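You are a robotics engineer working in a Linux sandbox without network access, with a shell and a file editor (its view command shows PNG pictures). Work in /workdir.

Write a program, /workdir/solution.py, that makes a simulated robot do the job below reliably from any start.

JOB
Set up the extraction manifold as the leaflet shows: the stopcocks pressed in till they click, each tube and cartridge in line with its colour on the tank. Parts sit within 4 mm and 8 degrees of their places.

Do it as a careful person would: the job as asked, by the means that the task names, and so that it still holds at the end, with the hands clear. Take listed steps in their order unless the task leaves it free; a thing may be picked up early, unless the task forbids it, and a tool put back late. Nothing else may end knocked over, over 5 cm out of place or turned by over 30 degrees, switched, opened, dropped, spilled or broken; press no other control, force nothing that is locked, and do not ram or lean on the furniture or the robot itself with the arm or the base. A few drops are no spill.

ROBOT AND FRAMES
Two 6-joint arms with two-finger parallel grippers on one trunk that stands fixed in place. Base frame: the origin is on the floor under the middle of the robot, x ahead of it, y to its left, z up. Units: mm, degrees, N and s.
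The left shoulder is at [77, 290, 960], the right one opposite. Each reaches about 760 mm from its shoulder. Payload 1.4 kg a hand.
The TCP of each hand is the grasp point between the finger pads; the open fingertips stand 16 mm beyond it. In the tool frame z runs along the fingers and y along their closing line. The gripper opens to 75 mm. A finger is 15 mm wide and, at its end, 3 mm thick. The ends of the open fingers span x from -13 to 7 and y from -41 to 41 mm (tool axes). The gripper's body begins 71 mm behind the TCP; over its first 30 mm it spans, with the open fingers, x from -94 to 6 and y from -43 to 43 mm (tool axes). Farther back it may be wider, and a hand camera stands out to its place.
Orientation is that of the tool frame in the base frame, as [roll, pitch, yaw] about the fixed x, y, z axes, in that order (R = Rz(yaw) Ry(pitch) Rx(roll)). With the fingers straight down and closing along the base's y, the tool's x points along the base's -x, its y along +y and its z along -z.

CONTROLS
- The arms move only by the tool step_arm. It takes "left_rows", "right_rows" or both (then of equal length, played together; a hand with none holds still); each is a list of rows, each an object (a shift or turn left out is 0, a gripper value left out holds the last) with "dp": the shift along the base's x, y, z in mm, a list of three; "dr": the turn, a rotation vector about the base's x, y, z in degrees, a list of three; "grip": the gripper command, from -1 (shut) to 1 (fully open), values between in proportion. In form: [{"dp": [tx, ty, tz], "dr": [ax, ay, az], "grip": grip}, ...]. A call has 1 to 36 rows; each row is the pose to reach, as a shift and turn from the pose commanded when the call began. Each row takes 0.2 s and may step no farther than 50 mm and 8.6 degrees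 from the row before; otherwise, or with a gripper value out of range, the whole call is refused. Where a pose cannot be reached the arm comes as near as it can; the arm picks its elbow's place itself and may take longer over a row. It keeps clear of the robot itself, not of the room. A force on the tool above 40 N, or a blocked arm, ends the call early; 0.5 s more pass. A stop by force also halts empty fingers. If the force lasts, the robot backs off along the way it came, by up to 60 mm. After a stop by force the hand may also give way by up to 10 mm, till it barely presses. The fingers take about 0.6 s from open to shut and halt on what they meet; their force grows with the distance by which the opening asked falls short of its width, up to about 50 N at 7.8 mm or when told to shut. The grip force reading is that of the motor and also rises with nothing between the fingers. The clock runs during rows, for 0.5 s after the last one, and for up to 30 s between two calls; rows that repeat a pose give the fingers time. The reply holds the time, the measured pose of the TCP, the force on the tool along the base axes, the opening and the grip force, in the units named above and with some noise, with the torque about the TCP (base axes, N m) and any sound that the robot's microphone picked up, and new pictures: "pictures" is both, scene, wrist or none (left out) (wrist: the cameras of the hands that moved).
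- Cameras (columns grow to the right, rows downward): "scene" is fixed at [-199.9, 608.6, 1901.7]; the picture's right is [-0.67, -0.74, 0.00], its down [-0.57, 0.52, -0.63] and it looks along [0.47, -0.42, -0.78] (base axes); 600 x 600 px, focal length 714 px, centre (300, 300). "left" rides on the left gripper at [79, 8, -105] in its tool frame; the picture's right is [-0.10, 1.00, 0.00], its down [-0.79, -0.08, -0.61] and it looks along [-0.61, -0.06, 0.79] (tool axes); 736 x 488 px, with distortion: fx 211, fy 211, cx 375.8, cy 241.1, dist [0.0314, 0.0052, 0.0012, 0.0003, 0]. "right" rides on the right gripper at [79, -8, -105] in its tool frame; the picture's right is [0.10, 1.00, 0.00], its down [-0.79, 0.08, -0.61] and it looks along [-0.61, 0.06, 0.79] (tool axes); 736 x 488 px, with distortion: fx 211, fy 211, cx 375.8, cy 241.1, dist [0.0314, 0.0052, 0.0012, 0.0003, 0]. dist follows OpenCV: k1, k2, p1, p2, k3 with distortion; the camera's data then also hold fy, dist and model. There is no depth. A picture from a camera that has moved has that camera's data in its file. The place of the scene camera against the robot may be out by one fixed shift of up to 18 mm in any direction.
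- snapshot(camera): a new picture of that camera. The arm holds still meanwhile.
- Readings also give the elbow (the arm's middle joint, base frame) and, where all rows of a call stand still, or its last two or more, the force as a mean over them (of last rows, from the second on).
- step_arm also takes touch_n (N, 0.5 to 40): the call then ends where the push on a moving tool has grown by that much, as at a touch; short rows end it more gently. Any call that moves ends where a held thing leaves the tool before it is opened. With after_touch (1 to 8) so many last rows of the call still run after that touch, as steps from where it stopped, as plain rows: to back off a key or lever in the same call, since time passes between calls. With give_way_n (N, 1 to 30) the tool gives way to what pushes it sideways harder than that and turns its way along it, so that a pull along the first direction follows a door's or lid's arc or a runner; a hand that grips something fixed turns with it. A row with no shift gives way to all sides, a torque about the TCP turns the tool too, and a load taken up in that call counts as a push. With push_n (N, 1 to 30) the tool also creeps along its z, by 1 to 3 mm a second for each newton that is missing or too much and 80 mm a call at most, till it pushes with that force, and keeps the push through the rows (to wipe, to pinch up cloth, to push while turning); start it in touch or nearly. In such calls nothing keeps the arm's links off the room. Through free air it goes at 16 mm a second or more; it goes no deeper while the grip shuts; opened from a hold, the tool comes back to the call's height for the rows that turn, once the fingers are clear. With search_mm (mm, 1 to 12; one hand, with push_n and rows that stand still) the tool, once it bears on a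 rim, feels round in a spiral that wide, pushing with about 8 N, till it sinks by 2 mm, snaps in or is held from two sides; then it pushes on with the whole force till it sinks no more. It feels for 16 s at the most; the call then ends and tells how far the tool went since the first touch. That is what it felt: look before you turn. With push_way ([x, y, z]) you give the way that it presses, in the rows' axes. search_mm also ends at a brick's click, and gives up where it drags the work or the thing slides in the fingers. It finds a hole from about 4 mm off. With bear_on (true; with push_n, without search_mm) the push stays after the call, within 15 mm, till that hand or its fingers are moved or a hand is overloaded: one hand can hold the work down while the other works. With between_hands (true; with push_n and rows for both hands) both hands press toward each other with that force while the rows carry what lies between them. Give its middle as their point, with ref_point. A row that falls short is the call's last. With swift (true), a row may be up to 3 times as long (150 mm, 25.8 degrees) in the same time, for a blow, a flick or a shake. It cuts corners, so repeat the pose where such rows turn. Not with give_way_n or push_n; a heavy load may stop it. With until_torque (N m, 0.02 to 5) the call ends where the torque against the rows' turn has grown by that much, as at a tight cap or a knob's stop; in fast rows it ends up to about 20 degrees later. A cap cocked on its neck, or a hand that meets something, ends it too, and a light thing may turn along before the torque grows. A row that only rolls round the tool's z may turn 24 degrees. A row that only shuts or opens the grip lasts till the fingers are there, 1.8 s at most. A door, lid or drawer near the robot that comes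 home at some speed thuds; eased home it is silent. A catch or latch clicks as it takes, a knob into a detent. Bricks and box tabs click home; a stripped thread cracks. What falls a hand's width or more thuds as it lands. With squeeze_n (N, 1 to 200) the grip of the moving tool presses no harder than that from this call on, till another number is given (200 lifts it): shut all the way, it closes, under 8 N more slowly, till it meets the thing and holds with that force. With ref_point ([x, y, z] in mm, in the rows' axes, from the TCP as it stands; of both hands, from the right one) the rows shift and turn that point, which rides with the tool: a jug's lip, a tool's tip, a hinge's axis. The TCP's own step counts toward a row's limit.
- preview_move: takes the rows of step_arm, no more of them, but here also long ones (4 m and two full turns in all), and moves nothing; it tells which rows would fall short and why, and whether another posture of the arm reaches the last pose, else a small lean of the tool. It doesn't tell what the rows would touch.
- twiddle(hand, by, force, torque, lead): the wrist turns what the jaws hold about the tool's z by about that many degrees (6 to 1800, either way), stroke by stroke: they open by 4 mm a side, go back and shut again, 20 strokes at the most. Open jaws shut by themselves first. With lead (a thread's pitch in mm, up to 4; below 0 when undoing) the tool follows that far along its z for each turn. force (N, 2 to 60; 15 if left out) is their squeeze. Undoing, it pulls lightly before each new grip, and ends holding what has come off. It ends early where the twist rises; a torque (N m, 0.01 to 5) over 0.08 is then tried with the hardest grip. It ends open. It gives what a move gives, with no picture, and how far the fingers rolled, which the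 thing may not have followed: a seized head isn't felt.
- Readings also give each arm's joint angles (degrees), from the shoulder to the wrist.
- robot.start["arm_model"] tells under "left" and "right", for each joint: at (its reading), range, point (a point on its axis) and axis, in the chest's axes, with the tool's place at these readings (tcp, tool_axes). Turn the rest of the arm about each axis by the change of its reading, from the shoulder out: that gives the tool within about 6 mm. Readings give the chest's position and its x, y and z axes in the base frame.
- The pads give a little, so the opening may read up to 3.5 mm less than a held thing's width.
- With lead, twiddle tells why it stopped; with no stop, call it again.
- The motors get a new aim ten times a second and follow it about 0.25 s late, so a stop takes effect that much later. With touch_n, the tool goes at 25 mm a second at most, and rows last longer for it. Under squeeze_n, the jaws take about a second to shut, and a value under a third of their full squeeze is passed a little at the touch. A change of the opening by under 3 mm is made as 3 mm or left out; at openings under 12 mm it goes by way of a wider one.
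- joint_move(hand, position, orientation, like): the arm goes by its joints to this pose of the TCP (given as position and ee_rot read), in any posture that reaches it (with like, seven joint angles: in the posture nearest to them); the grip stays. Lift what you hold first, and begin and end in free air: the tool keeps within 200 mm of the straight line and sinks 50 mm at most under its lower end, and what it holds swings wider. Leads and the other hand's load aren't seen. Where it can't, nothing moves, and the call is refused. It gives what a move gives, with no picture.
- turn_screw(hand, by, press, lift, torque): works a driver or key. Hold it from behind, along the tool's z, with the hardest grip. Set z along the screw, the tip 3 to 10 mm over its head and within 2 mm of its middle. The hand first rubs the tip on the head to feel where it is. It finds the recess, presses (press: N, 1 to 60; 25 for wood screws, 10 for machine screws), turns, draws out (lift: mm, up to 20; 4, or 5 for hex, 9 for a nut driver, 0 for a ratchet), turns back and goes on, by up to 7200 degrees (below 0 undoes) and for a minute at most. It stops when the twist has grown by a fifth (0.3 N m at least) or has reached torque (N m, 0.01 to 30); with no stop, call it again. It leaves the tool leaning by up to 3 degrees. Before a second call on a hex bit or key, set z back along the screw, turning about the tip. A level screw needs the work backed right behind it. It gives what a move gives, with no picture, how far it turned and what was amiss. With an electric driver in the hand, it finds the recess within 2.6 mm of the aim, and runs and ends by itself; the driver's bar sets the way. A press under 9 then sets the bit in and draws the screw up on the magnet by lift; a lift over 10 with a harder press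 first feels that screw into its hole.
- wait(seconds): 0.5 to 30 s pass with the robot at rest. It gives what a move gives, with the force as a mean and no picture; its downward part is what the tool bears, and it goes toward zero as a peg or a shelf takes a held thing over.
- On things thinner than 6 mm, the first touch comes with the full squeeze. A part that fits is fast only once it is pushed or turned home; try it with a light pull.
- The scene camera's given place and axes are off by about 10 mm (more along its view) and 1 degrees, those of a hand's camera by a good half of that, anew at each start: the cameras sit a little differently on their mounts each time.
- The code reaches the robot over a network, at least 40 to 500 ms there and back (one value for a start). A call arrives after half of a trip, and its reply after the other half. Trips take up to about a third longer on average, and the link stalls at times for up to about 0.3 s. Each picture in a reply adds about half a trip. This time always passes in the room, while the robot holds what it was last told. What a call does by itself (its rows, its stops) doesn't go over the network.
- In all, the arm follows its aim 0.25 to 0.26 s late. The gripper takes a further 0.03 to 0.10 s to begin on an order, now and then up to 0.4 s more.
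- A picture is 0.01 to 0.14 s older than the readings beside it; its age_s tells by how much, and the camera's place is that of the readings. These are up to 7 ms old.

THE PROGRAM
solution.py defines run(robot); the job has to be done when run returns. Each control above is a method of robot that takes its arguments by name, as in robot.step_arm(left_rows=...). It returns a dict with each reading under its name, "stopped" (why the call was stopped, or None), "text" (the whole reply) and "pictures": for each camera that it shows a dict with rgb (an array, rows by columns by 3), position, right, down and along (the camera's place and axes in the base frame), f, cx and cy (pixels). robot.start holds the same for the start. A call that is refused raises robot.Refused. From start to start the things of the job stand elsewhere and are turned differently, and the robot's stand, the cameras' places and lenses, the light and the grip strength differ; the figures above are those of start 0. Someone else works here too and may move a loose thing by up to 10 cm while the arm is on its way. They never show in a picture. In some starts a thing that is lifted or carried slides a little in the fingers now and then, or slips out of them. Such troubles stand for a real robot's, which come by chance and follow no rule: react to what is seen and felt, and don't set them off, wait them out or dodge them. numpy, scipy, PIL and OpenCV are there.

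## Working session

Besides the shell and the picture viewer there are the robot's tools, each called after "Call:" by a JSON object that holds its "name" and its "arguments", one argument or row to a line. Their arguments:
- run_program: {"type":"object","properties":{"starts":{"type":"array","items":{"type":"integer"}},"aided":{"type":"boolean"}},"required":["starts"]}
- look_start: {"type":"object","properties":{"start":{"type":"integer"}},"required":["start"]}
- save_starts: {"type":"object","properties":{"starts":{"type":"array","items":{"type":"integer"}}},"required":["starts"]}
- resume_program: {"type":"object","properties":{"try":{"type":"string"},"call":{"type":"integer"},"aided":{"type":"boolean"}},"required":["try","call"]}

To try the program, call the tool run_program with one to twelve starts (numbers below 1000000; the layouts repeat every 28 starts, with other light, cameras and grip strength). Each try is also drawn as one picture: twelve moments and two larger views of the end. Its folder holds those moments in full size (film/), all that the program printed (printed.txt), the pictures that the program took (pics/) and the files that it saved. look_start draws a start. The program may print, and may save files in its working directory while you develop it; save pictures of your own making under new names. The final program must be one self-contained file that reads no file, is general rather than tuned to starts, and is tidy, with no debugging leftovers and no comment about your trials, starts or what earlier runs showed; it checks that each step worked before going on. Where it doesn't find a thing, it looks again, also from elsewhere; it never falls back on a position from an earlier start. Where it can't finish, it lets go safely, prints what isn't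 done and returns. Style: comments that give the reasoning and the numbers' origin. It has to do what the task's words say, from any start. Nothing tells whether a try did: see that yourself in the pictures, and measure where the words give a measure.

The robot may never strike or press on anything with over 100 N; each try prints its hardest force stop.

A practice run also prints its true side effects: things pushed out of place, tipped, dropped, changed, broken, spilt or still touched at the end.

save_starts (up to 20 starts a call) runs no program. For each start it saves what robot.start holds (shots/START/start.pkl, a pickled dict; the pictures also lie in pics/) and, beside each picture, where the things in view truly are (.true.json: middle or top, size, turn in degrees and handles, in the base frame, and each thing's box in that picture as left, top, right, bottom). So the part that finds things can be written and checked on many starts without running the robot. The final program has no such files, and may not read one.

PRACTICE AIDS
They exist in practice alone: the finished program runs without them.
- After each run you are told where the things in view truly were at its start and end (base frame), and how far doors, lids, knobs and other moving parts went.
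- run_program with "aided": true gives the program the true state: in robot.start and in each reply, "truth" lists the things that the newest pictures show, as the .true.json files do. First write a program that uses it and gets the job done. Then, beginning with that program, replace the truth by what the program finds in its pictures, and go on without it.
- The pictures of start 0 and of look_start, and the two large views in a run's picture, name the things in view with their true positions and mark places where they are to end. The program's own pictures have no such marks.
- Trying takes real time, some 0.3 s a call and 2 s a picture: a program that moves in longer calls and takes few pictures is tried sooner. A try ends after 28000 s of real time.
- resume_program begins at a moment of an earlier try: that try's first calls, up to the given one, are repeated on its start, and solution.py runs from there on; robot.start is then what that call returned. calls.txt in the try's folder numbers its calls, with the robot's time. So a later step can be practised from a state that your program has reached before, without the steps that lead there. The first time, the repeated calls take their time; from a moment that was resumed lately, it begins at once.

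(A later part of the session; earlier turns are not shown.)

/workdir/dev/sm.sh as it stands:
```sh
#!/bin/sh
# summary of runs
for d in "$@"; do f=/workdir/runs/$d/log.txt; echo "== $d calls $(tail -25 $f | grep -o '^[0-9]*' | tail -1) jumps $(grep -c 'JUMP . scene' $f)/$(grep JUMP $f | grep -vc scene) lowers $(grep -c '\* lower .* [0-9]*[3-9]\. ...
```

Call:
{"name": "run_program", "arguments": {
  "starts": [116,121,124,130,112,113,115,117,119,120,122,123]
}}

```text
start 116: the program ran to its end; ended at 2008 s after 1109 calls; force stops 0; side effects: none; picture: runs/021_start116/film.png
truly, at the start (base frame, mm): manifold tank middle [505.0, 6.0, 802.0], turned -81.0 degrees; manifold rack middle [615.0, -305.0, 803.0], turned -82.0 degrees; manifold lid middle [467.0, 332.0, 780.0], turned -96.0 degrees; collection tube middle [585.0, 259.0, 798.0], turned -96.0 degrees; collection tube middle [598.0, 378.0, 798.0], turned -96.0 degrees; collection tube middle [602.0, 418.0, 798.0], turned -96.0 degrees; collection tube middle [589.0, 299.0, 798.0], turned -96.0 degrees; collection tube middle [581.0, 219.0, 798.0], turned -96.0 degrees; collection tube middle [593.0, 338.0, 798.0], turned -96.0 degrees; extraction cartridge middle [504.0, -300.0, 785.0], turned -82.0 degrees; extraction cartridge middle [520.0, -419.0, 785.0], turned -82.0 degrees; extraction cartridge middle [509.0, -340.0, 785.0], turned -82.0 degrees; extraction cartridge middle [493.0, -221.0, 785.0], turned -82.0 degrees; extraction cartridge middle [498.0, -261.0, 785.0], turned -82.0 degrees; extraction cartridge middle [515.0, -380.0, 785.0], turned -82.0 degrees; stopcock middle [424.0, -231.0, 768.0], turned -82.0 degrees
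truly, at the end (base frame, mm): manifold tank middle [505.0, 6.0, 802.0], turned -81.0 degrees; manifold rack middle [516.0, 19.0, 803.0], turned -82.0 degrees; manifold lid middle [517.0, 19.0, 869.0], turned -81.0 degrees; collection tube middle [506.0, 82.0, 804.0], turned -88.0 degrees; collection tube middle [501.0, 111.0, 804.0], turned -80.0 degrees; collection tube middle [510.0, 52.0, 804.0], turned -112.0 degrees; collection tube middle [521.0, -15.0, 804.0], turned -149.0 degrees; collection tube middle [530.0, -75.0, 804.0], turned -163.0 degrees; collection tube middle [526.0, -45.0, 804.0], turned -133.0 degrees; extraction cartridge middle [502.0, 112.0, 937.0], turned -40.0 degrees; extraction cartridge middle [507.0, 82.0, 937.0], turned 9.0 degrees; extraction cartridge middle [522.0, -15.0, 937.0], turned -51.0 degrees; extraction cartridge middle [511.0, 52.0, 937.0], turned -11.0 degrees; extraction cartridge middle [527.0, -44.0, 937.0], turned -22.0 degrees; extraction cartridge middle [531.0, -75.0, 937.0], turned 0.0 degrees; stopcock middle [498.0, 111.0, 892.0], turned -81.0 degrees
491 Setback: the lid does not go in
495 Setback: the lid is not where it should be
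594 Setback: the stopcock has not clicked
real 3086

start 121: the program ran to its end; ended at 1482 s after 883 calls; force stops 0; side effects: none; picture: runs/021_start121/film.png
truly, at the start (base frame, mm): manifold tank middle [535.0, 48.0, 802.0], turned -109.0 degrees; manifold rack middle [539.0, -271.0, 803.0], turned -88.0 degrees; manifold lid middle [425.0, 361.0, 780.0], turned -88.0 degrees; collection tube middle [553.0, 306.0, 798.0], turned -88.0 degrees; collection tube middle [548.0, 426.0, 798.0], turned -88.0 degrees; collection tube middle [547.0, 466.0, 798.0], turned -88.0 degrees; collection tube middle [551.0, 346.0, 798.0], turned -88.0 degrees; collection tube middle [554.0, 266.0, 798.0], turned -88.0 degrees; collection tube middle [550.0, 386.0, 798.0], turned -88.0 degrees; extraction cartridge middle [429.0, -255.0, 785.0], turned -88.0 degrees; extraction cartridge middle [433.0, -375.0, 785.0], turned -88.0 degrees; extraction cartridge middle [430.0, -295.0, 785.0], turned -88.0 degrees; extraction cartridge middle [426.0, -175.0, 785.0], turned -88.0 degrees; extraction cartridge middle [427.0, -215.0, 785.0], turned -88.0 degrees; extraction cartridge middle [432.0, -335.0, 785.0], turned -88.0 degrees; stopcock middle [357.0, -178.0, 768.0], turned -88.0 degrees
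truly, at the end (base frame, mm): manifold tank middle [535.0, 48.0, 802.0], turned -109.0 degrees; manifold rack middle [551.0, 54.0, 803.0], turned -108.0 degrees; manifold lid middle [550.0, 54.0, 869.0], turned -109.0 degrees; collection tube middle [570.0, 115.0, 804.0], turned -108.0 degrees; collection tube middle [580.0, 143.0, 804.0], turned -105.0 degrees; collection tube middle [562.0, 85.0, 804.0], turned -130.0 degrees; collection tube middle [541.0, 21.0, 804.0], turned -117.0 degrees; collection tube middle [523.0, -36.0, 804.0], turned -109.0 degrees; collection tube middle [532.0, -7.0, 804.0], turned -118.0 degrees; extraction cartridge middle [580.0, 143.0, 937.0], turned -40.0 degrees; extraction cartridge middle [571.0, 115.0, 937.0], turned -26.0 degrees; extraction cartridge middle [561.0, 86.0, 937.0], turned -41.0 degrees; extraction cartridge middle [539.0, 22.0, 937.0], turned -71.0 degrees; extraction cartridge middle [520.0, -35.0, 937.0], turned -47.0 degrees; extraction cartridge middle [530.0, -6.0, 937.0], turned -26.0 degrees; stopcock middle [577.0, 144.0, 892.0], turned -108.0 degrees
real 2364

start 124: the program ran to its end; ended at 1337 s after 742 calls; force stops 0; side effects: none; picture: runs/021_start124/film.png
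truly, at the start (base frame, mm): manifold tank middle [548.0, 64.0, 802.0], turned -90.0 degrees; manifold rack middle [542.0, -272.0, 803.0], turned -93.0 degrees; manifold lid middle [410.0, 370.0, 780.0], turned -90.0 degrees; collection tube middle [535.0, 311.0, 798.0], turned -90.0 degrees; collection tube middle [535.0, 431.0, 798.0], turned -90.0 degrees; collection tube middle [534.0, 471.0, 798.0], turned -90.0 degrees; collection tube middle [535.0, 351.0, 798.0], turned -90.0 degrees; collection tube middle [535.0, 271.0, 798.0], turned -90.0 degrees; collection tube middle [535.0, 391.0, 798.0], turned -90.0 degrees; extraction cartridge middle [434.0, -245.0, 785.0], turned -93.0 degrees; extraction cartridge middle [427.0, -365.0, 785.0], turned -93.0 degrees; extraction cartridge middle [431.0, -285.0, 785.0], turned -93.0 degrees; extraction cartridge middle [438.0, -166.0, 785.0], turned -93.0 degrees; extraction cartridge middle [436.0, -205.0, 785.0], turned -93.0 degrees; extraction cartridge middle [429.0, -325.0, 785.0], turned -93.0 degrees; stopcock middle [369.0, -162.0, 768.0], turned -93.0 degrees
truly, at the end (base frame, mm): manifold tank middle [548.0, 63.0, 802.0], turned -90.0 degrees; manifold rack middle [561.0, 75.0, 803.0], turned -90.0 degrees; manifold lid middle [562.0, 76.0, 869.0], turned -90.0 degrees; collection tube middle [561.0, 139.0, 804.0], turned -100.0 degrees; collection tube middle [560.0, 169.0, 804.0], turned -100.0 degrees; collection tube middle [561.0, 109.0, 804.0], turned -128.0 degrees; collection tube middle [561.0, 41.0, 804.0], turned -100.0 degrees; collection tube middle [562.0, -20.0, 804.0], turned -150.0 degrees; collection tube middle [561.0, 11.0, 804.0], turned -120.0 degrees; extraction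 cartridge middle [434.0, -245.0, 785.0], turned -93.0 degrees; extraction cartridge middle [427.0, -365.0, 785.0], turned -93.0 degrees; extraction cartridge middle [431.0, -285.0, 785.0], turned -93.0 degrees; extraction cartridge middle [438.0, -166.0, 785.0], turned -93.0 degrees; extraction cartridge middle [436.0, -205.0, 785.0], turned -93.0 degrees; extraction cartridge middle [429.0, -325.0, 785.0], turned -93.0 degrees; stopcock middle [557.0, 170.0, 892.0], turned -89.0 degrees
505 Setback: the stopcock has not clicked
589 Setback: the stopcock has not clicked
640 Setback: the stopcock has slipped out of the fingers
660 Setback: the stopcock is not found
680 Setback: the stopcock is not found
701 Setback: the stopcock is not found
721 Setback: the stopcock is not found
741 Setback: the stopcock is not found
741 Given up: the stopcock is not found
742 Not done: stopcock is not in its place (2 of 6)
742 Not done: cartridge is not in its place (6 of 6)
real 2019

start 130: the program ran to its end; ended at 1559 s after 892 calls; force stops 0; side effects: none; picture: runs/021_start130/film.png
truly, at the start (base frame, mm): manifold tank middle [551.0, 31.0, 802.0], turned -93.0 degrees; manifold rack middle [551.0, -266.0, 803.0], turned -91.0 degrees; manifold lid middle [404.0, 375.0, 780.0], turned -93.0 degrees; collection tube middle [526.0, 309.0, 798.0], turned -93.0 degrees; collection tube middle [532.0, 429.0, 798.0], turned -93.0 degrees; collection tube middle [534.0, 469.0, 798.0], turned -93.0 degrees; collection tube middle [528.0, 349.0, 798.0], turned -93.0 degrees; collection tube middle [524.0, 269.0, 798.0], turned -93.0 degrees; collection tube middle [530.0, 389.0, 798.0], turned -93.0 degrees; extraction cartridge middle [442.0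, -244.0, 785.0], turned -91.0 degrees; extraction cartridge middle [440.0, -364.0, 785.0], turned -91.0 degrees; extraction cartridge middle [441.0, -284.0, 785.0], turned -91.0 degrees; extraction cartridge middle [443.0, -164.0, 785.0], turned -91.0 degrees; extraction cartridge middle [442.0, -204.0, 785.0], turned -91.0 degrees; extraction cartridge middle [441.0, -324.0, 785.0], turned -91.0 degrees; stopcock middle [374.0, -164.0, 768.0], turned -91.0 degrees
truly, at the end (base frame, mm): manifold tank middle [551.0, 31.0, 802.0], turned -93.0 degrees; manifold rack middle [566.0, 42.0, 803.0], turned -93.0 degrees; manifold lid middle [565.0, 40.0, 869.0], turned -94.0 degrees; collection tube middle [569.0, 106.0, 804.0], turned -104.0 degrees; collection tube middle [572.0, 136.0, 804.0], turned -103.0 degrees; collection tube middle [569.0, 76.0, 804.0], turned -123.0 degrees; collection tube middle [565.0, 8.0, 804.0], turned -113.0 degrees; collection tube middle [561.0, -52.0, 804.0], turned -156.0 degrees; collection tube middle [562.0, -22.0, 804.0], turned -114.0 degrees; extraction cartridge middle [571.0, 134.0, 937.0], turned -64.0 degrees; extraction cartridge middle [569.0, 105.0, 937.0], turned -12.0 degrees; extraction cartridge middle [567.0, 74.0, 937.0], turned -24.0 degrees; extraction cartridge middle [563.0, 7.0, 937.0], turned -75.0 degrees; extraction cartridge middle [559.0, -54.0, 937.0], turned -35.0 degrees; extraction cartridge middle [561.0, -23.0, 937.0], turned -23.0 degrees; stopcock middle [567.0, 134.0, 892.0], turned -94.0 degrees
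real 2452

start 112: the program ran to its end; ended at 1590 s after 981 calls; force stops 0; side effects: none; picture: runs/021_start112/film.png
truly, at the start (base frame, mm): manifold tank middle [533.0, 38.0, 802.0], turned -81.0 degrees; manifold rack middle [570.0, -256.0, 803.0], turned -84.0 degrees; manifold lid middle [428.0, 374.0, 780.0], turned -95.0 degrees; collection tube middle [548.0, 304.0, 798.0], turned -95.0 degrees; collection tube middle [557.0, 424.0, 798.0], turned -95.0 degrees; collection tube middle [560.0, 464.0, 798.0], turned -95.0 degrees; collection tube middle [551.0, 344.0, 798.0], turned -95.0 degrees; collection tube middle [544.0, 264.0, 798.0], turned -95.0 degrees; collection tube middle [554.0, 384.0, 798.0], turned -95.0 degrees; extraction cartridge middle [459.0, -247.0, 785.0], turned -84.0 degrees; extraction cartridge middle [471.0, -367.0, 785.0], turned -84.0 degrees; extraction cartridge middle [463.0, -287.0, 785.0], turned -84.0 degrees; extraction cartridge middle [450.0, -168.0, 785.0], turned -84.0 degrees; extraction cartridge middle [454.0, -208.0, 785.0], turned -84.0 degrees; extraction cartridge middle [467.0, -327.0, 785.0], turned -84.0 degrees; stopcock middle [382.0, -175.0, 768.0], turned -84.0 degrees
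truly, at the end (base frame, mm): manifold tank middle [532.0, 37.0, 802.0], turned -81.0 degrees; manifold rack middle [543.0, 49.0, 803.0], turned -81.0 degrees; manifold lid middle [544.0, 49.0, 869.0], turned -80.0 degrees; collection tube middle [533.0, 113.0, 804.0], turned -101.0 degrees; collection tube middle [528.0, 142.0, 804.0], turned -90.0 degrees; collection tube middle [538.0, 83.0, 804.0], turned -121.0 degrees; collection tube middle [549.0, 16.0, 804.0], turned -141.0 degrees; collection tube middle [559.0, -43.0, 804.0], turned -171.0 degrees; collection tube middle [554.0, -14.0, 804.0], turned -142.0 degrees; extraction cartridge middle [528.0, 143.0, 937.0], turned -49.0 degrees; extraction cartridge middle [533.0, 113.0, 937.0], turned -10.0 degrees; extraction cartridge middle [538.0, 83.0, 937.0], turned -21.0 degrees; extraction cartridge middle [549.0, 16.0, 937.0], turned -73.0 degrees; extraction cartridge middle [554.0, -13.0, 937.0], turned -21.0 degrees; extraction cartridge middle [559.0, -43.0, 937.0], turned -10.0 degrees; stopcock middle [524.0, 141.0, 892.0], turned -81.0 degrees
498 Setback: the stopcock has not clicked
real 2587

start 113: the program ran to its end; ended at 958 s after 563 calls; force stops 0; side effects: none; picture: runs/021_start113/film.png
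truly, at the start (base frame, mm): manifold tank middle [529.0, 29.0, 802.0], turned -89.0 degrees; manifold rack middle [554.0, -263.0, 803.0], turned -88.0 degrees; manifold lid middle [416.0, 339.0, 780.0], turned -83.0 degrees; collection tube middle [547.0, 295.0, 798.0], turned -83.0 degrees; collection tube middle [532.0, 414.0, 798.0], turned -83.0 degrees; collection tube middle [527.0, 454.0, 798.0], turned -83.0 degrees; collection tube middle [542.0, 335.0, 798.0], turned -83.0 degrees; collection tube middle [552.0, 255.0, 798.0], turned -83.0 degrees; collection tube middle [537.0, 374.0, 798.0], turned -83.0 degrees; extraction cartridge middle [444.0, -246.0, 785.0], turned -88.0 degrees; extraction cartridge middle [447.0, -366.0, 785.0], turned -88.0 degrees; extraction cartridge middle [445.0, -286.0, 785.0], turned -88.0 degrees; extraction cartridge middle [442.0, -166.0, 785.0], turned -88.0 degrees; extraction cartridge middle [443.0, -206.0, 785.0], turned -88.0 degrees; extraction cartridge middle [446.0, -326.0, 785.0], turned -88.0 degrees; stopcock middle [373.0, -168.0, 768.0], turned -88.0 degrees
truly, at the end (base frame, mm): manifold tank middle [527.0, 27.0, 802.0], turned -90.0 degrees; manifold rack middle [540.0, 39.0, 803.0], turned -89.0 degrees; manifold lid middle [541.0, 39.0, 869.0], turned -90.0 degrees; collection tube middle [539.0, 133.0, 804.0], turned -56.0 degrees; collection tube middle [539.0, 102.0, 804.0], turned -102.0 degrees; collection tube middle [539.0, 73.0, 804.0], turned -142.0 degrees; collection tube middle [539.0, 6.0, 804.0], turned -92.0 degrees; collection tube middle [540.0, -25.0, 804.0], turned -101.0 degrees; collection tube middle [541.0, -55.0, 804.0], turned -157.0 degrees; extraction cartridge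 middle [444.0, -246.0, 785.0], turned -88.0 degrees; extraction cartridge middle [447.0, -366.0, 785.0], turned -88.0 degrees; extraction cartridge middle [445.0, -286.0, 785.0], turned -88.0 degrees; extraction cartridge middle [442.0, -166.0, 785.0], turned -88.0 degrees; extraction cartridge middle [443.0, -206.0, 785.0], turned -88.0 degrees; extraction cartridge middle [446.0, -326.0, 785.0], turned -88.0 degrees; stopcock middle [378.0, -164.0, 768.0], turned 169.0 degrees
494 Setback: the stopcock has slipped out of the fingers
516 Setback: the stopcock is not found
524 Setback: the stopcock is not where it should be
532 Setback: the stopcock is not where it should be
540 Setback: the stopcock is not where it should be
562 Setback: the stopcock is not found
562 Given up: the stopcock is not found
563 Not done: stopcock is not in its place (6 of 6)
563 Not done: cartridge is not in its place (6 of 6)
real 1393

start 115: the program ran to its end; ended at 1509 s after 903 calls; force stops 0; side effects: spe cart4 is still touched; picture: runs/021_start115/film.png
truly, at the start (base frame, mm): manifold tank middle [535.0, 50.0, 802.0], turned -96.0 degrees; manifold rack middle [550.0, -246.0, 803.0], turned -91.0 degrees; manifold lid middle [409.0, 365.0, 780.0], turned -89.0 degrees; collection tube middle [535.0, 307.0, 798.0], turned -89.0 degrees; collection tube middle [533.0, 427.0, 798.0], turned -89.0 degrees; collection tube middle [533.0, 467.0, 798.0], turned -89.0 degrees; collection tube middle [535.0, 347.0, 798.0], turned -89.0 degrees; collection tube middle [536.0, 267.0, 798.0], turned -89.0 degrees; collection tube middle [534.0, 387.0, 798.0], turned -89.0 degrees; extraction cartridge middle [440.0, -225.0, 785.0], turned -91.0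 degrees; extraction cartridge middle [439.0, -345.0, 785.0], turned -91.0 degrees; extraction cartridge middle [440.0, -265.0, 785.0], turned -91.0 degrees; extraction cartridge middle [441.0, -145.0, 785.0], turned -91.0 degrees; extraction cartridge middle [441.0, -185.0, 785.0], turned -91.0 degrees; extraction cartridge middle [440.0, -305.0, 785.0], turned -91.0 degrees; stopcock middle [372.0, -144.0, 768.0], turned -91.0 degrees
truly, at the end (base frame, mm): manifold tank middle [535.0, 50.0, 802.0], turned -96.0 degrees; manifold rack middle [550.0, 61.0, 803.0], turned -95.0 degrees; manifold lid middle [548.0, 58.0, 869.0], turned -96.0 degrees; collection tube middle [556.0, 124.0, 804.0], turned -105.0 degrees; collection tube middle [558.0, 154.0, 804.0], turned -97.0 degrees; collection tube middle [554.0, 95.0, 804.0], turned -135.0 degrees; collection tube middle [546.0, 27.0, 804.0], turned -115.0 degrees; collection tube middle [542.0, -33.0, 804.0], turned -156.0 degrees; collection tube middle [544.0, -4.0, 804.0], turned -106.0 degrees; extraction cartridge middle [554.0, 122.0, 937.0], turned -36.0 degrees; extraction cartridge middle [557.0, 152.0, 937.0], turned -45.0 degrees; extraction cartridge middle [551.0, 92.0, 937.0], turned -37.0 degrees; extraction cartridge middle [544.0, 24.0, 937.0], turned -66.0 degrees; extraction cartridge middle [375.0, -443.0, 973.0], turned -127.0 degrees; extraction cartridge middle [542.0, -6.0, 937.0], turned -28.0 degrees; stopcock middle [553.0, 152.0, 892.0], turned -97.0 degrees
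real 2444

start 117: the program ran to its end; ended at 1772 s after 869 calls; force stops 0; side effects: none; picture: runs/021_start117/film.png
truly, at the start (base frame, mm): manifold tank middle [513.0, 28.0, 802.0], turned -77.0 degrees; manifold rack middle [566.0, -269.0, 803.0], turned -95.0 degrees; manifold lid middle [421.0, 387.0, 780.0], turned -99.0 degrees; collection tube middle [536.0, 309.0, 798.0], turned -99.0 degrees; collection tube middle [554.0, 427.0, 798.0], turned -99.0 degrees; collection tube middle [560.0, 467.0, 798.0], turned -99.0 degrees; collection tube middle [542.0, 348.0, 798.0], turned -99.0 degrees; collection tube middle [530.0, 269.0, 798.0], turned -99.0 degrees; collection tube middle [548.0, 388.0, 798.0], turned -99.0 degrees; extraction cartridge middle [458.0, -239.0, 785.0], turned -95.0 degrees; extraction cartridge middle [447.0, -359.0, 785.0], turned -95.0 degrees; extraction cartridge middle [455.0, -279.0, 785.0], turned -95.0 degrees; extraction cartridge middle [466.0, -159.0, 785.0], turned -95.0 degrees; extraction cartridge middle [462.0, -199.0, 785.0], turned -95.0 degrees; extraction cartridge middle [451.0, -319.0, 785.0], turned -95.0 degrees; stopcock middle [397.0, -153.0, 768.0], turned -95.0 degrees
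truly, at the end (base frame, mm): manifold tank middle [513.0, 28.0, 802.0], turned -77.0 degrees; manifold rack middle [525.0, 42.0, 803.0], turned -76.0 degrees; manifold lid middle [524.0, 40.0, 869.0], turned -77.0 degrees; collection tube middle [510.0, 104.0, 804.0], turned -138.0 degrees; collection tube middle [503.0, 133.0, 804.0], turned 172.0 degrees; collection tube middle [517.0, 75.0, 804.0], turned -136.0 degrees; collection tube middle [533.0, 9.0, 804.0], turned -158.0 degrees; collection tube middle [547.0, -49.0, 804.0], turned -167.0 degrees; collection tube middle [539.0, -20.0, 804.0], turned -157.0 degrees; extraction cartridge middle [509.0, 102.0, 937.0], turned -18.0 degrees; extraction cartridge middle [502.0, 132.0, 937.0], turned -46.0 degrees; extraction cartridge middle [517.0, 74.0, 937.0], turned -16.0 degrees; extraction cartridge middle [532.0, 8.0, 937.0], turned -72.0 degrees; extraction cartridge middle [546.0, -51.0, 937.0], turned -36.0 degrees; extraction cartridge middle [539.0, -22.0, 937.0], turned -67.0 degrees; stopcock middle [499.0, 131.0, 892.0], turned -77.0 degrees
real 2686

start 119: the program ran to its end; ended at 1028 s after 637 calls; force stops 0; side effects: none; picture: runs/021_start119/film.png
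truly, at the start (base frame, mm): manifold tank middle [541.0, 49.0, 802.0], turned -84.0 degrees; manifold rack middle [562.0, -284.0, 803.0], turned -91.0 degrees; manifold lid middle [404.0, 364.0, 780.0], turned -90.0 degrees; collection tube middle [529.0, 304.0, 798.0], turned -90.0 degrees; collection tube middle [529.0, 424.0, 798.0], turned -90.0 degrees; collection tube middle [529.0, 464.0, 798.0], turned -90.0 degrees; collection tube middle [529.0, 344.0, 798.0], turned -90.0 degrees; collection tube middle [530.0, 264.0, 798.0], turned -90.0 degrees; collection tube middle [529.0, 384.0, 798.0], turned -90.0 degrees; extraction cartridge middle [453.0, -262.0, 785.0], turned -91.0 degrees; extraction cartridge middle [450.0, -382.0, 785.0], turned -91.0 degrees; extraction cartridge middle [452.0, -302.0, 785.0], turned -91.0 degrees; extraction cartridge middle [455.0, -182.0, 785.0], turned -91.0 degrees; extraction cartridge middle [454.0, -222.0, 785.0], turned -91.0 degrees; extraction cartridge middle [451.0, -342.0, 785.0], turned -91.0 degrees; stopcock middle [386.0, -180.0, 768.0], turned -91.0 degrees
truly, at the end (base frame, mm): manifold tank middle [540.0, 49.0, 802.0], turned -84.0 degrees; manifold rack middle [551.0, 60.0, 803.0], turned -84.0 degrees; manifold lid middle [553.0, 60.0, 869.0], turned -84.0 degrees; collection tube middle [544.0, 123.0, 804.0], turned -104.0 degrees; collection tube middle [540.0, 153.0, 804.0], turned -85.0 degrees; collection tube middle [547.0, 93.0, 804.0], turned -123.0 degrees; collection tube middle [555.0, 26.0, 804.0], turned -104.0 degrees; collection tube middle [561.0, -34.0, 804.0], turned -175.0 degrees; collection tube middle [557.0, -4.0, 804.0], turned -145.0 degrees; extraction cartridge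 middle [453.0, -262.0, 785.0], turned -91.0 degrees; extraction cartridge middle [450.0, -382.0, 785.0], turned -91.0 degrees; extraction cartridge middle [452.0, -302.0, 785.0], turned -91.0 degrees; extraction cartridge middle [455.0, -182.0, 785.0], turned -91.0 degrees; extraction cartridge middle [454.0, -222.0, 785.0], turned -91.0 degrees; extraction cartridge middle [451.0, -342.0, 785.0], turned -91.0 degrees; stopcock middle [540.0, 153.0, 892.0], turned -84.0 degrees
491 Setback: the stopcock has not clicked
549 Setback: the stopcock has slipped out of the fingers
567 Setback: the stopcock is not found
584 Setback: the stopcock is not found
601 Setback: the stopcock is not found
620 Setback: the stopcock is not found
637 Setback: the stopcock is not found
637 Given up: the stopcock is not found
637 Not done: stopcock is not in its place (4 of 6)
637 Not done: cartridge is not in its place (6 of 6)
real 1538

start 120: the program ran to its end; ended at 1572 s after 906 calls; force stops 0; side effects: none; picture: runs/021_start120/film.png
truly, at the start (base frame, mm): manifold tank middle [535.0, 53.0, 802.0], turned -84.0 degrees; manifold rack middle [554.0, -281.0, 803.0], turned -100.0 degrees; manifold lid middle [402.0, 383.0, 780.0], turned -101.0 degrees; collection tube middle [513.0, 300.0, 798.0], turned -101.0 degrees; collection tube middle [537.0, 418.0, 798.0], turned -101.0 degrees; collection tube middle [545.0, 457.0, 798.0], turned -101.0 degrees; collection tube middle [521.0, 339.0, 798.0], turned -101.0 degrees; collection tube middle [505.0, 261.0, 798.0], turned -101.0 degrees; collection tube middle [529.0, 378.0, 798.0], turned -101.0 degrees; extraction cartridge middle [449.0, -242.0, 785.0], turned -100.0 degrees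; extraction cartridge middle [428.0, -360.0, 785.0], turned -100.0 degrees; extraction cartridge middle [442.0, -282.0, 785.0], turned -100.0 degrees; extraction cartridge middle [463.0, -163.0, 785.0], turned -100.0 degrees; extraction cartridge middle [456.0, -203.0, 785.0], turned -100.0 degrees; extraction cartridge middle [435.0, -321.0, 785.0], turned -100.0 degrees; stopcock middle [395.0, -151.0, 768.0], turned -100.0 degrees
truly, at the end (base frame, mm): manifold tank middle [535.0, 53.0, 802.0], turned -84.0 degrees; manifold rack middle [546.0, 65.0, 803.0], turned -84.0 degrees; manifold lid middle [547.0, 65.0, 869.0], turned -84.0 degrees; collection tube middle [539.0, 130.0, 804.0], turned -105.0 degrees; collection tube middle [535.0, 158.0, 804.0], turned -104.0 degrees; collection tube middle [543.0, 100.0, 804.0], turned -139.0 degrees; collection tube middle [549.0, 32.0, 804.0], turned -114.0 degrees; collection tube middle [556.0, -28.0, 804.0], turned 174.0 degrees; collection tube middle [553.0, 2.0, 804.0], turned -144.0 degrees; extraction cartridge middle [540.0, 129.0, 937.0], turned -31.0 degrees; extraction cartridge middle [537.0, 158.0, 937.0], turned -45.0 degrees; extraction cartridge middle [543.0, 98.0, 937.0], turned -38.0 degrees; extraction cartridge middle [550.0, 31.0, 937.0], turned -75.0 degrees; extraction cartridge middle [556.0, -29.0, 937.0], turned -42.0 degrees; extraction cartridge middle [553.0, 1.0, 937.0], turned -25.0 degrees; stopcock middle [533.0, 158.0, 892.0], turned -85.0 degrees
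real 2565

start 122: the program ran to its end; ended at 1699 s after 871 calls; force stops 0; side effects: none; picture: runs/021_start122/film.png
truly, at the start (base frame, mm): manifold tank middle [528.0, 43.0, 802.0], turned -86.0 degrees; manifold rack middle [618.0, -268.0, 803.0], turned -84.0 degrees; manifold lid middle [464.0, 364.0, 780.0], turned -94.0 degrees; collection tube middle [584.0, 295.0, 798.0], turned -94.0 degrees; collection tube middle [593.0, 415.0, 798.0], turned -94.0 degrees; collection tube middle [596.0, 455.0, 798.0], turned -94.0 degrees; collection tube middle [587.0, 335.0, 798.0], turned -94.0 degrees; collection tube middle [581.0, 255.0, 798.0], turned -94.0 degrees; collection tube middle [590.0, 375.0, 798.0], turned -94.0 degrees; extraction cartridge middle [506.0, -259.0, 785.0], turned -84.0 degrees; extraction cartridge middle [518.0, -379.0, 785.0], turned -84.0 degrees; extraction cartridge middle [510.0, -299.0, 785.0], turned -84.0 degrees; extraction cartridge middle [498.0, -180.0, 785.0], turned -84.0 degrees; extraction cartridge middle [502.0, -219.0, 785.0], turned -84.0 degrees; extraction cartridge middle [514.0, -339.0, 785.0], turned -84.0 degrees; stopcock middle [430.0, -187.0, 768.0], turned -84.0 degrees
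truly, at the end (base frame, mm): manifold tank middle [528.0, 43.0, 802.0], turned -86.0 degrees; manifold rack middle [541.0, 54.0, 803.0], turned -86.0 degrees; manifold lid middle [541.0, 55.0, 869.0], turned -86.0 degrees; collection tube middle [537.0, 118.0, 804.0], turned -96.0 degrees; collection tube middle [535.0, 147.0, 804.0], turned -92.0 degrees; collection tube middle [539.0, 88.0, 804.0], turned -137.0 degrees; collection tube middle [543.0, 20.0, 804.0], turned -106.0 degrees; collection tube middle [548.0, -39.0, 804.0], turned -177.0 degrees; collection tube middle [545.0, -10.0, 804.0], turned -117.0 degrees; extraction cartridge middle [506.0, -259.0, 785.0], turned -84.0 degrees; extraction cartridge middle [518.0, -379.0, 785.0], turned -84.0 degrees; extraction cartridge middle [510.0, -299.0, 785.0], turned -84.0 degrees; extraction cartridge middle [498.0, -180.0, 785.0], turned -84.0 degrees; extraction cartridge middle [502.0, -220.0, 785.0], turned -84.0 degrees; extraction cartridge middle [514.0, -339.0, 785.0], turned -84.0 degrees; stopcock middle [530.0, 148.0, 892.0], turned -86.0 degrees
801 Setback: the stopcock does not go in
803 Setback: the stopcock is not where it should be
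820 Setback: the stopcock is not found
837 Setback: the stopcock is not found
854 Setback: the stopcock is not found
871 Setback: the stopcock is not found
871 Given up: the stopcock is not found
871 Not done: stopcock is not in its place (1 of 6)
871 Not done: cartridge is not in its place (6 of 6)
real 2505

start 123: the program ran to its end; ended at 1481 s after 878 calls; force stops 0; side effects: none; picture: runs/021_start123/film.png
truly, at the start (base frame, mm): manifold tank middle [514.0, 59.0, 802.0], turned -97.0 degrees; manifold rack middle [568.0, -244.0, 803.0], turned -84.0 degrees; manifold lid middle [403.0, 368.0, 780.0], turned -92.0 degrees; collection tube middle [526.0, 303.0, 798.0], turned -92.0 degrees; collection tube middle [531.0, 423.0, 798.0], turned -92.0 degrees; collection tube middle [532.0, 463.0, 798.0], turned -92.0 degrees; collection tube middle [527.0, 343.0, 798.0], turned -92.0 degrees; collection tube middle [524.0, 263.0, 798.0], turned -92.0 degrees; collection tube middle [529.0, 383.0, 798.0], turned -92.0 degrees; extraction cartridge middle [457.0, -234.0, 785.0], turned -84.0 degrees; extraction cartridge middle [469.0, -354.0, 785.0], turned -84.0 degrees; extraction cartridge middle [461.0, -274.0, 785.0], turned -84.0 degrees; extraction cartridge middle [449.0, -155.0, 785.0], turned -84.0 degrees; extraction cartridge middle [453.0, -194.0, 785.0], turned -84.0 degrees; extraction cartridge middle [465.0, -314.0, 785.0], turned -84.0 degrees; stopcock middle [381.0, -161.0, 768.0], turned -84.0 degrees
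truly, at the end (base frame, mm): manifold tank middle [514.0, 59.0, 802.0], turned -97.0 degrees; manifold rack middle [529.0, 69.0, 803.0], turned -96.0 degrees; manifold lid middle [528.0, 67.0, 869.0], turned -97.0 degrees; collection tube middle [535.0, 134.0, 804.0], turned -106.0 degrees; collection tube middle [539.0, 163.0, 804.0], turned -106.0 degrees; collection tube middle [532.0, 103.0, 804.0], turned -136.0 degrees; collection tube middle [525.0, 36.0, 804.0], turned -117.0 degrees; collection tube middle [519.0, -24.0, 804.0], turned -157.0 degrees; collection tube middle [521.0, 7.0, 804.0], turned -117.0 degrees; extraction cartridge middle [538.0, 160.0, 937.0], turned -46.0 degrees; extraction cartridge middle [535.0, 131.0, 937.0], turned -16.0 degrees; extraction cartridge middle [532.0, 101.0, 937.0], turned -27.0 degrees; extraction cartridge middle [523.0, 34.0, 937.0], turned -66.0 degrees; extraction cartridge middle [517.0, -27.0, 937.0], turned -47.0 degrees; extraction cartridge middle [520.0, 4.0, 937.0], turned -17.0 degrees; stopcock middle [535.0, 161.0, 892.0], turned -96.0 degrees
real 2380
```

```bash
cd /workdir && dev/sm.sh 021_start124 021_start113 021_start119 021_start115 021_start122 021_start116; sed -n '/^6[23][0-9] /p;/^640 /p' runs/021_start124/log.txt | cut -c1-200
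```

```text
== 021_start124 calls 742 jumps 17/2 lowers 14  lid [ 0.9  1.3 -1.1 -0.1 -0.2 -0.1] rack [ 0.5 -0.1 -0.6 -0.  -0.4 -0.1] real 1727 cpu 168
505 !! Setback: the stopcock has not clicked
589 !! Setback: the stopcock has not clicked
640 !! Setback: the stopcock has slipped out of the fingers
660 !! Setback: the stopcock is not found
680 !! Setback: the stopcock is not found
701 !! Setback: the stopcock is not found
721 !! Setback: the stopcock is not found
741 !! Setback: the stopcock is not found
741 !! Given up: the stopcock is not found
742 !! Not done: stopcock is not in its place (2 of 6)
742 !! Not done: cartridge is not in its place (6 of 6)
62    ', {'right hand out of reach, approached as far as the arm can': 'row 5 (row 5: the arm would meet the other arm; short by 7.0 mm and 0.0 degrees)'})
65    ', {'left hand out of reach, approached as far as the arm can': 'row 1 (row 1: the arm would meet the other arm; short by 22.0 mm and 4.0 degrees)'})
640    ', {'stopped': 'stopped in row 5 (right hand): the held thing left the tool; the commanded pose is now the measured one', 'heard': 'thud'})
== 021_start113 calls 563 jumps 23/4 lowers 13  lid [ 0.  0.  0.  0. -0.  0.] rack [-1.1 -0.1 -0.4 -0.  -0.2  0.2] real 1142 cpu 129
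494 !! Setback: the stopcock has slipped out of the fingers
516 !! Setback: the stopcock is not found
524 !! Setback: the stopcock is not where it should be
532 !! Setback: the stopcock is not where it should be
540 !! Setback: the stopcock is not where it should be
562 !! Setback: the stopcock is not found
562 !! Given up: the stopcock is not found
563 !! Not done: stopcock is not in its place (6 of 6)
563 !! Not done: cartridge is not in its place (6 of 6)
494    ', {'stopped': 'stopped in row 5 (left hand): the held thing left the tool; the commanded pose is now the measured one', 'heard': 'thud'})
== 021_start119 calls 637 jumps 15/1 lowers 11  lid [ 0.1 -0.6 -1.  -0.1 -0.3 -0.4] rack [-1.4 -1.1 -0.6  0.  -0.3 -0.2] real 1297 cpu 145
491 !! Setback: the stopcock has not clicked
549 !! Setback: the stopcock has slipped out of the fingers
567 !! Setback: the stopcock is not found
584 !! Setback: the stopcock is not found
601 !! Setback: the stopcock is not found
620 !! Setback: the stopcock is not found
637 !! Setback: the stopcock is not found
637 !! Given up: the stopcock is not found
637 !! Not done: stopcock is not in its place (4 of 6)
637 !! Not done: cartridge is not in its place (6 of 6)
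549    ', {'stopped': 'stopped in row 5 (right hand): the held thing left the tool; the commanded pose is now the measured one', 'heard': 'thud'})
== 021_start115 calls 903 jumps 24/10 lowers 20  lid [-1.9 -1.4 -1.   0.  -0.4  0. ] rack [ 1.9  1.4 -0.8  0.1 -0.7  0.2] real 2414 cpu 245
== 021_start122 calls 871 jumps 21/9 lowers 20  lid [ 0.6 -0.7 -0.8 -0.1 -0.8 -0.4] rack [ 1.5 -0.9 -0.6  0.1 -0.6 -0.4] real 2337 cpu 218
801 !! Setback: the stopcock does not go in
803 !! Setback: the stopcock is not where it should be
820 !! Setback: the stopcock is not found
837 !! Setback: the stopcock is not found
854 !! Setback: the stopcock is not found
871 !! Setback: the stopcock is not found
871 !! Given up: the stopcock is not found
871 !! Not done: stopcock is not in its place (1 of 6)
871 !! Not done: cartridge is not in its place (6 of 6)
== 021_start116 calls 1109 jumps 37/6 lowers 28  lid [ 0.6 -0.2 -1.1 -0.  -0.6 -0.1] rack [ 0.8  0.1 -0.6  0.2 -0.7 -0.7] real 3065 cpu 298
491 !! Setback: the lid does not go in
495 !! Setback: the lid is not where it should be
594 !! Setback: the stopcock has not clicked
620     step l 17 [ 76.7 -35.6  55.8] [ -9.1 -20.    0.5]  -> [562.2, 45.1, 906.3] F [2.8, -0.9, 3.0] w 11.4 56.6 
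620 * press True 26.3 [ 2.8 -0.9  3. ]
621     step l 2 [0. 0. 0.] [0. 0. 0.]  -> [563.0, 44.9, 907.2] F [-3.0, 0.6, -1.5] w 22.4 0.1 
622     step l 7 [-21.3   7.7  32.8] [0. 0. 0.]  -> [543.0, 51.8, 938.2] F [3.5, -0.9, 0.8] w 22.4 0.1 
622 * release lid [ 0.9  1.3 -1.1 -0.1 -0.2 -0.1] rack [ 0.5 -0.1 -0.6 -0.  -0.4 -0.1] real 1727 cpu 168
623   look l jump [ 0.4  0.3 -0.3] tank 0.93 cartrB 1.00 rack 0.28 lid 0.96 stopc 0.77 cartr 0.85 
624   look r jump [ 0.  -0.2 -0.1] rack 0.28 lid 0.92 stopc 0.59 
624 * plan stopcock 18 right (110, 45) spin 0.0 fall 0 room [6.6 7. ] slack [374.1  54. ]
625     step r 13 [-230.2 -168.4 -137.3] [ 1.9 -9.5  1.2]  -> [363.5, -282.2, 835.7] F [2.0, -0.3, -1.0] w 26.2 0.1 
626     step r 1 [ -0.2  -1.7 -10.1] [ 0.4 -0.7  0. ]  -> [363.7, -283.6, 826.9] F [0.8, 1.3, 1.0] w 26.2 0.1 
627   look r jump [0.3 0.8 0.3] tank 0.91 cartrB 0.71 rack 0.42 lid 0.92 tube 0.36 stopc 0.85 cartr 0.96 
628     step r 4 [-0.4 -0.8 -6.6] [-0.1  0.1 -0.1]  -> [363.3, -285.2, 819.6] F [-0.3, 0.5, 1.5] w 26.2 0.0 
629     step r 6 [ -0.7   0.8 -31.6] [-0.2  0.2  0.1]  -> [361.1, -283.3, 787.6] F [-0.4, -0.9, 1.9] w 26.2 0.0 
630   look r jump [ 0.  -1.3 -0.2] tank 0.93 cartrB 0.90 rack 0.32 tube 0.41 stopc 0.78 cartr 1.00 
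631     step r 3 [ 1.   0.3 -0.4] [ 0.  -0.2  0. ]  -> [363.3, -283.9, 787.1] F [-0.1, -0.8, 2.0] w 26.2 0.1 
632     step r 3 [-0.5  0.6 -0. ] [-0.   0.1  0.1]  -> [363.4, -283.5, 787.7] F [-0.3, 0.2, -1.4] w 26.2 0.1 
633     step r 3 [-0.6  0.3 -0.4] [-0.   0.2  0. ]  -> [362.1, -283.3, 787.2] F [-0.2, -0.1, -0.5] w 26.2 0.1 
634     step r 2 [0. 0. 0.] [0. 0. 0.]  -> [362.5, -282.8, 787.6] F [-0.7, -0.1, 1.6] w 11.3 57.2 
635   look r jump [ 0.1 -0.4  0.2] tank 1.00 cartrB 0.96 rack 0.50 tube 0.39 stopc 0.80 cartr 1.00 
635 * pick stopcock 11.3 [ 0.2  0.1  0.1 -0.2  0.3  0.9]
636     step l 6 [ 46.5 117.1  30.1] [ 0.  -0.4  4.8]  -> [588.8, 168.9, 969.8] F [3.8, -1.2, 1.3] w 22.4 0.0 
636 * watch left [585.6 168.9 971.4] (-14, 35)
637     step r 8 [ 0.6 -0.3 45.5] [-0. -0.  0.]  -> [361.9, -282.7, 832.7] F [0.2, -0.7, -2.2] w 11.3 57.7 
638   look r jump [ 0.1 -0.5 -0.2] tank 0.99 cartrB 0.93 rack 0.31 lid 0.78 tube 0.39 stopc* 0.73 stopc 0.92 cartr 0.93 held [ 0.1 -0.2 -0.1 -0.2 -0.1  0.2]
639     step r 5 [  1.   -0.7 108.8] [-0. -0. -0.]  -> [364.9, -283.4, 943.0] F [-0.9, 0.3, -0.9] w 11.3 58.4 
640     step r 15 [194.7 298.8   3.2] [ 2.2 -0.2  2.5]  -> [418.5, -195.4, 941.0] F [1.8, 1.1, 1.1] w 0.0 42.2 ('EXTRA', {'stopped': 'stopped in row 5 (right hand): the held thing left the tool; the c
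640 !! Setback: the stopcock has slipped out of the fingers
```

```bash
cd /workdir && awk '$1>=470 && $1<=496' runs/021_start113/log.txt | cut -c1-200; echo; awk '$1>=528 && $1<=550' runs/021_start119/log.txt | cut -c1-200
```

```text
470     step l 3 [-0.8  0.8 -2.5] [-0.  -0.1  0.1]  -> [543.3, 37.6, 899.3] F [3.0, -1.4, -2.7] w 23.2 50.9 
471     step l 3 [ 0.1  0.4 -2.2] [ 0. -0. -0.]  -> [544.0, 37.7, 898.6] F [2.2, -2.0, -1.8] w 23.2 51.1 
472     step l 3 [-0.4  0.4 -1.6] [0.1 0.  0. ]  -> [543.9, 37.7, 898.2] F [0.7, -0.4, -1.7] w 23.2 50.4 
473     step l 3 [-0.4  0.3 -1.2] [0.1 0.  0.1]  -> [543.1, 37.7, 896.7] F [0.3, 0.0, -2.8] w 23.2 51.5 
473 * lower lid 3.0 [-0.3 -0.5  2.4 -0.1  0.  -0.1] [ 0.8 -0.1 -2.6]
474   JUMP l scene [ 2.  0. -1.  0.  0.  0.]
474   look l jump [ 1.8  0.  -1.3] tank 0.98 cartrB 0.48 rack 0.23 lid* 0.97 tube 0.00 held [-0.1 -0.3  0.1  0.  -0.   0. ]
475   look r jump [ 0.2  0.2 -0.1] tank 0.91 rack 0.36 lid* 0.79 tube 0.00 held [-0.  -0.2  0.  -0.1  0.   0. ]
475 * lower lid 0.8 [ 1.2 -0.1  1.3 -0.   0.1  0.1] [ 0.7 -0.2 -2.3]
476     step l 2 [0. 0. 0.] [0. 0. 0.]  -> [547.2, 35.1, 900.7] F [-1.1, 0.7, -0.6] w 40.2 0.0 
477     step l 7 [-27.9   8.8  27.2] [0. 0. 0.]  -> [523.6, 42.9, 931.9] F [2.6, -0.7, 0.0] w 40.2 0.0 
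477 * release lid [ 0.  0.  0.  0. -0.  0.] rack [-1.1 -0.1 -0.4 -0.  -0.2  0.2] real 1142 cpu 129
478   JUMP l scene [2. 1. 0. 0. 0. 0.]
478   look l jump [ 1.5  1.5 -0.6] tank 1.00 cartrB 0.57 rack 0.07 lid 0.91 tube 0.00 
479   look r jump [0.2 0.1 0. ] tank 0.96 rack 0.34 lid 0.81 tube 0.00 
479 * plan stopcock 15 left (50, 30) spin 0.0 fall 0 room [6.4 7. ] slack [48.5 57.2]
480     step r 16 [ -46.1 -397.1   16.7] [ -7.3  21.  -28.7]  -> [369.4, -435.3, 999.2] F [-2.7, 0.4, -1.9] w 27.1 0.0 
481     step l 11 [-150.6 -209.1    2.2] [  7.8  15.  -22. ]  -> [373.6, -165.1, 935.1] F [-2.9, 5.9, -2.3] w 26.2 0.0 
482     step l 5 [   0.1   -2.4 -109.5] [ 1.  1. -0.]  -> [372.4, -167.2, 826.6] F [0.1, 0.1, 0.6] w 26.2 0.0 
483   look l jump [-1.1 -1.7 -0.1] tank 0.91 cartrB 0.82 rack 0.38 lid 0.92 tube 0.48 stopc 0.86 cartr 0.91 
484     step l 4 [ 1.7  0.7 -6.2] [-0.2 -0.2 -0.2]  -> [373.8, -166.9, 820.2] F [-1.2, 1.2, 0.6] w 26.2 0.0 
485     step l 3 [ 0.6  0.4 -1.8] [-0.2 -0.3 -0.2]  -> [373.5, -165.6, 813.7] F [1.8, -4.2, -1.4] w 26.2 0.1 
486     step l 3 [ 0.7 -0.7  2.7] [-0.1 -0.2 -0.1]  -> [375.0, -167.4, 816.9] F [-0.2, 1.3, -1.6] w 26.2 0.0 
487     step l 5 [ -0.8   0.1 -28.4] [0.2 0.1 0.1]  -> [374.1, -166.9, 791.9] F [-2.8, 3.1, 1.2] w 26.2 0.1 
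488   look l jump [-0.4 -0.6 -0. ] tank 0.69 cartrB 0.71 rack 0.62 lid 1.00 tube 0.54 stopc 0.68 cartr 0.95 
489     step l 3 [ 0.4 -0.1 -2.8] [-0.   0.   0.1]  -> [374.4, -166.8, 788.3] F [-1.1, 3.3, 1.1] w 26.2 0.1 
490     step l 2 [0. 0. 0.] [0. 0. 0.]  -> [375.1, -168.1, 789.3] F [2.0, -1.5, 2.4] w 11.3 50.9 
491   look l jump [-0.2 -0.4 -0.3] tank 0.63 cartrB 0.52 rack 0.62 tube 0.57 stopc 0.64 cartr 0.89 
491 * pick stopcock 11.3 [-0.3  0.6 -2.6 -0.6 -0.5 -0.2]
492     step l 8 [ 0.3  0.9 45.1] [-0.  0. -0.]  -> [374.9, -166.7, 830.8] F [0.0, -1.7, -1.4] w 11.3 50.8 
493   look l jump [-0.5 -0.1 -1.2] tank 0.75 cartrB 0.84 rack 0.47 lid 1.00 tube 0.46 stopc* 0.68 stopc 0.77 cartr 0.95 held [ 0.5  0.7 -0.3  0.6 -0.5  0.5]
494     step l 5 [  0.1   3.1 107.8] [-1.3 -0.9  0. ]  -> [375.1, -163.0, 941.8] F [-1.3, -0.1, 1.1] w 0.0 36.5 ('EXTRA', {'stopped': 'stopped in row 5 (left hand): the held thing left the tool; the c
494 !! Setback: the stopcock has slipped out of the fingers
495     step l 24 [ -4.2 588.4  57.5] [ 2.2  2.6 38.1]  -> [371.1, 425.9, 999.2] F [-2.3, -0.8, -2.0] w 0.0 36.2 
496     step r 12 [-99.6 267.1 -28.5] [ 1.2  7.5 -0.1]  -> [269.7, -167.8, 971.4] F [-0.3, -1.4, -1.1] w 74.5 0.1 

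528     step l 18 [ 52.5 -19.7  39.7] [ -5.5 -14.3   0.1]  -> [544.5, 121.4, 908.8] F [3.3, -1.7, 2.4] w 11.4 53.1 
528 * press True 28.1 [ 3.3 -1.7  2.4]
529     step l 2 [0. 0. 0.] [0. 0. 0.]  -> [544.4, 121.2, 908.7] F [0.5, -0.3, 0.4] w 22.4 0.1 
530     step l 7 [-13.    3.4  37.6] [0. 0. 0.]  -> [532.4, 124.4, 943.6] F [3.5, -0.7, -0.2] w 22.4 0.0 
530 * release lid [ 0.1 -0.6 -1.  -0.1 -0.3 -0.4] rack [-1.4 -1.1 -0.6  0.  -0.3 -0.2] real 1297 cpu 145
531   look l jump [ 0.2  0.7 -0.4] tank 0.91 tube B 1.00 cartrB 1.00 rack 0.29 lid 0.96 stopc 0.93 cartr 0.83 
532   look r jump [-0.1 -0.1  0. ] tube B 0.54 rack 0.04 lid 0.90 stopc 0.64 
532 * plan stopcock 17 right (100, 55) spin 0.0 fall 0 room [7.  7.5] slack [372.   41.7]
533     step r 13 [-173.5 -218.2 -150. ] [ 1.5 -3.9 -6. ]  -> [382.6, -262.0, 810.7] F [0.7, 0.5, 2.8] w 26.3 0.1 
534   look r jump [ 0.5 -0.2  0.3] tank 0.99 cartrB 0.96 rack 0.39 lid 0.60 tube 0.24 stopc 0.78 cartr 0.99 
535     step r 4 [ 2.  1. -6.] [-0.  -0.4  0.4]  -> [384.4, -260.5, 803.0] F [-1.2, -0.1, 1.8] w 26.3 0.1 
536     step r 5 [  0.7  -0.2 -29.8] [ 0.  -0.4  0.2]  -> [385.6, -259.8, 772.4] F [-0.2, -1.1, 2.3] w 26.3 0.0 
537   look r jump [ 0.2 -0.3  0.4] tank 0.99 cartrB 0.20 rack 0.35 lid 0.58 tube 0.23 stopc 0.59 cartr 0.85 
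538     step r 3 [-0.4 -0.5 -0.3] [ 0.1  0.1 -0. ]  -> [386.0, -260.7, 772.8] F [-1.2, 0.2, 0.7] w 26.3 0.0 
539     step r 3 [-0.7  0.1 -0.6] [0.1 0.1 0. ]  -> [386.1, -260.7, 772.8] F [-0.2, 0.5, 0.8] w 26.3 0.1 
540     step r 3 [-0.8  0.1 -0.6] [0.1 0.1 0. ]  -> [385.5, -259.7, 772.7] F [0.4, 0.0, -1.6] w 26.3 0.1 
541     step r 3 [-0.3 -0.6 -0.5] [ 0.1  0.1 -0.1]  -> [385.2, -261.4, 772.6] F [-0.2, 0.3, -1.6] w 26.3 0.0 
542     step r 3 [-0.1  0.5 -0.4] [-0.3  0.  -0. ]  -> [385.3, -259.8, 772.3] F [0.5, -0.6, -0.6] w 26.3 0.0 
543     step r 3 [-0.1 -0.6 -0.1] [ 0.   0.1 -0.1]  -> [385.3, -261.1, 772.5] F [0.3, -0.2, -0.2] w 26.3 0.0 
544     step r 2 [0. 0. 0.] [0. 0. 0.]  -> [384.6, -260.0, 772.3] F [0.9, -0.2, -0.1] w 11.2 53.2 
545   look r jump [ 0.  -0.1  0.5] tank 0.99 cartrB 0.15 rack 0.36 lid 0.58 tube 0.43 stopc 0.59 cartr 0.93 
545 * pick stopcock 11.2 [ 0.5 -0.1 -0.3  0.1 -0.2 -0.3]
546     step l 6 [ 48.4 125.2  29.9] [ -3.2 -15.3  -1.8]  -> [579.6, 250.2, 973.7] F [4.8, -0.4, 0.7] w 22.4 0.1 
546 * watch left [579.  255.1 969.7] (-14, 34)
547     step r 8 [ 0.5 -0.  44.8] [ 0. -0.  0.]  -> [384.0, -261.1, 817.5] F [-0.5, -0.6, -3.0] w 11.2 53.5 
548   look r jump [-0.1 -0.5 -0.7] tank 0.97 cartrB 0.98 rack 0.38 lid 0.63 tube 0.18 stopc* 0.59 stopc 0.77 cartr 1.00 held [-0.4  0.1  0.   0.1 -0.1  0.5]
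549     step r 5 [  1.1  -0.  120.2] [ 0.  -0.1  0. ]  -> [387.1, -260.6, 935.8] F [0.6, 0.5, -2.0] w 0.0 38.5 ('EXTRA', {'stopped': 'stopped in row 5 (right hand): the held thing left the tool; the c
549 !! Setback: the stopcock has slipped out of the fingers
550     step l 11 [-207.2  179.8   29.6] [ 1.4  4.6 14.4]  -> [374.5, 430.6, 1004.1] F [-0.1, 0.4, 0.7] w 22.4 0.0 
```

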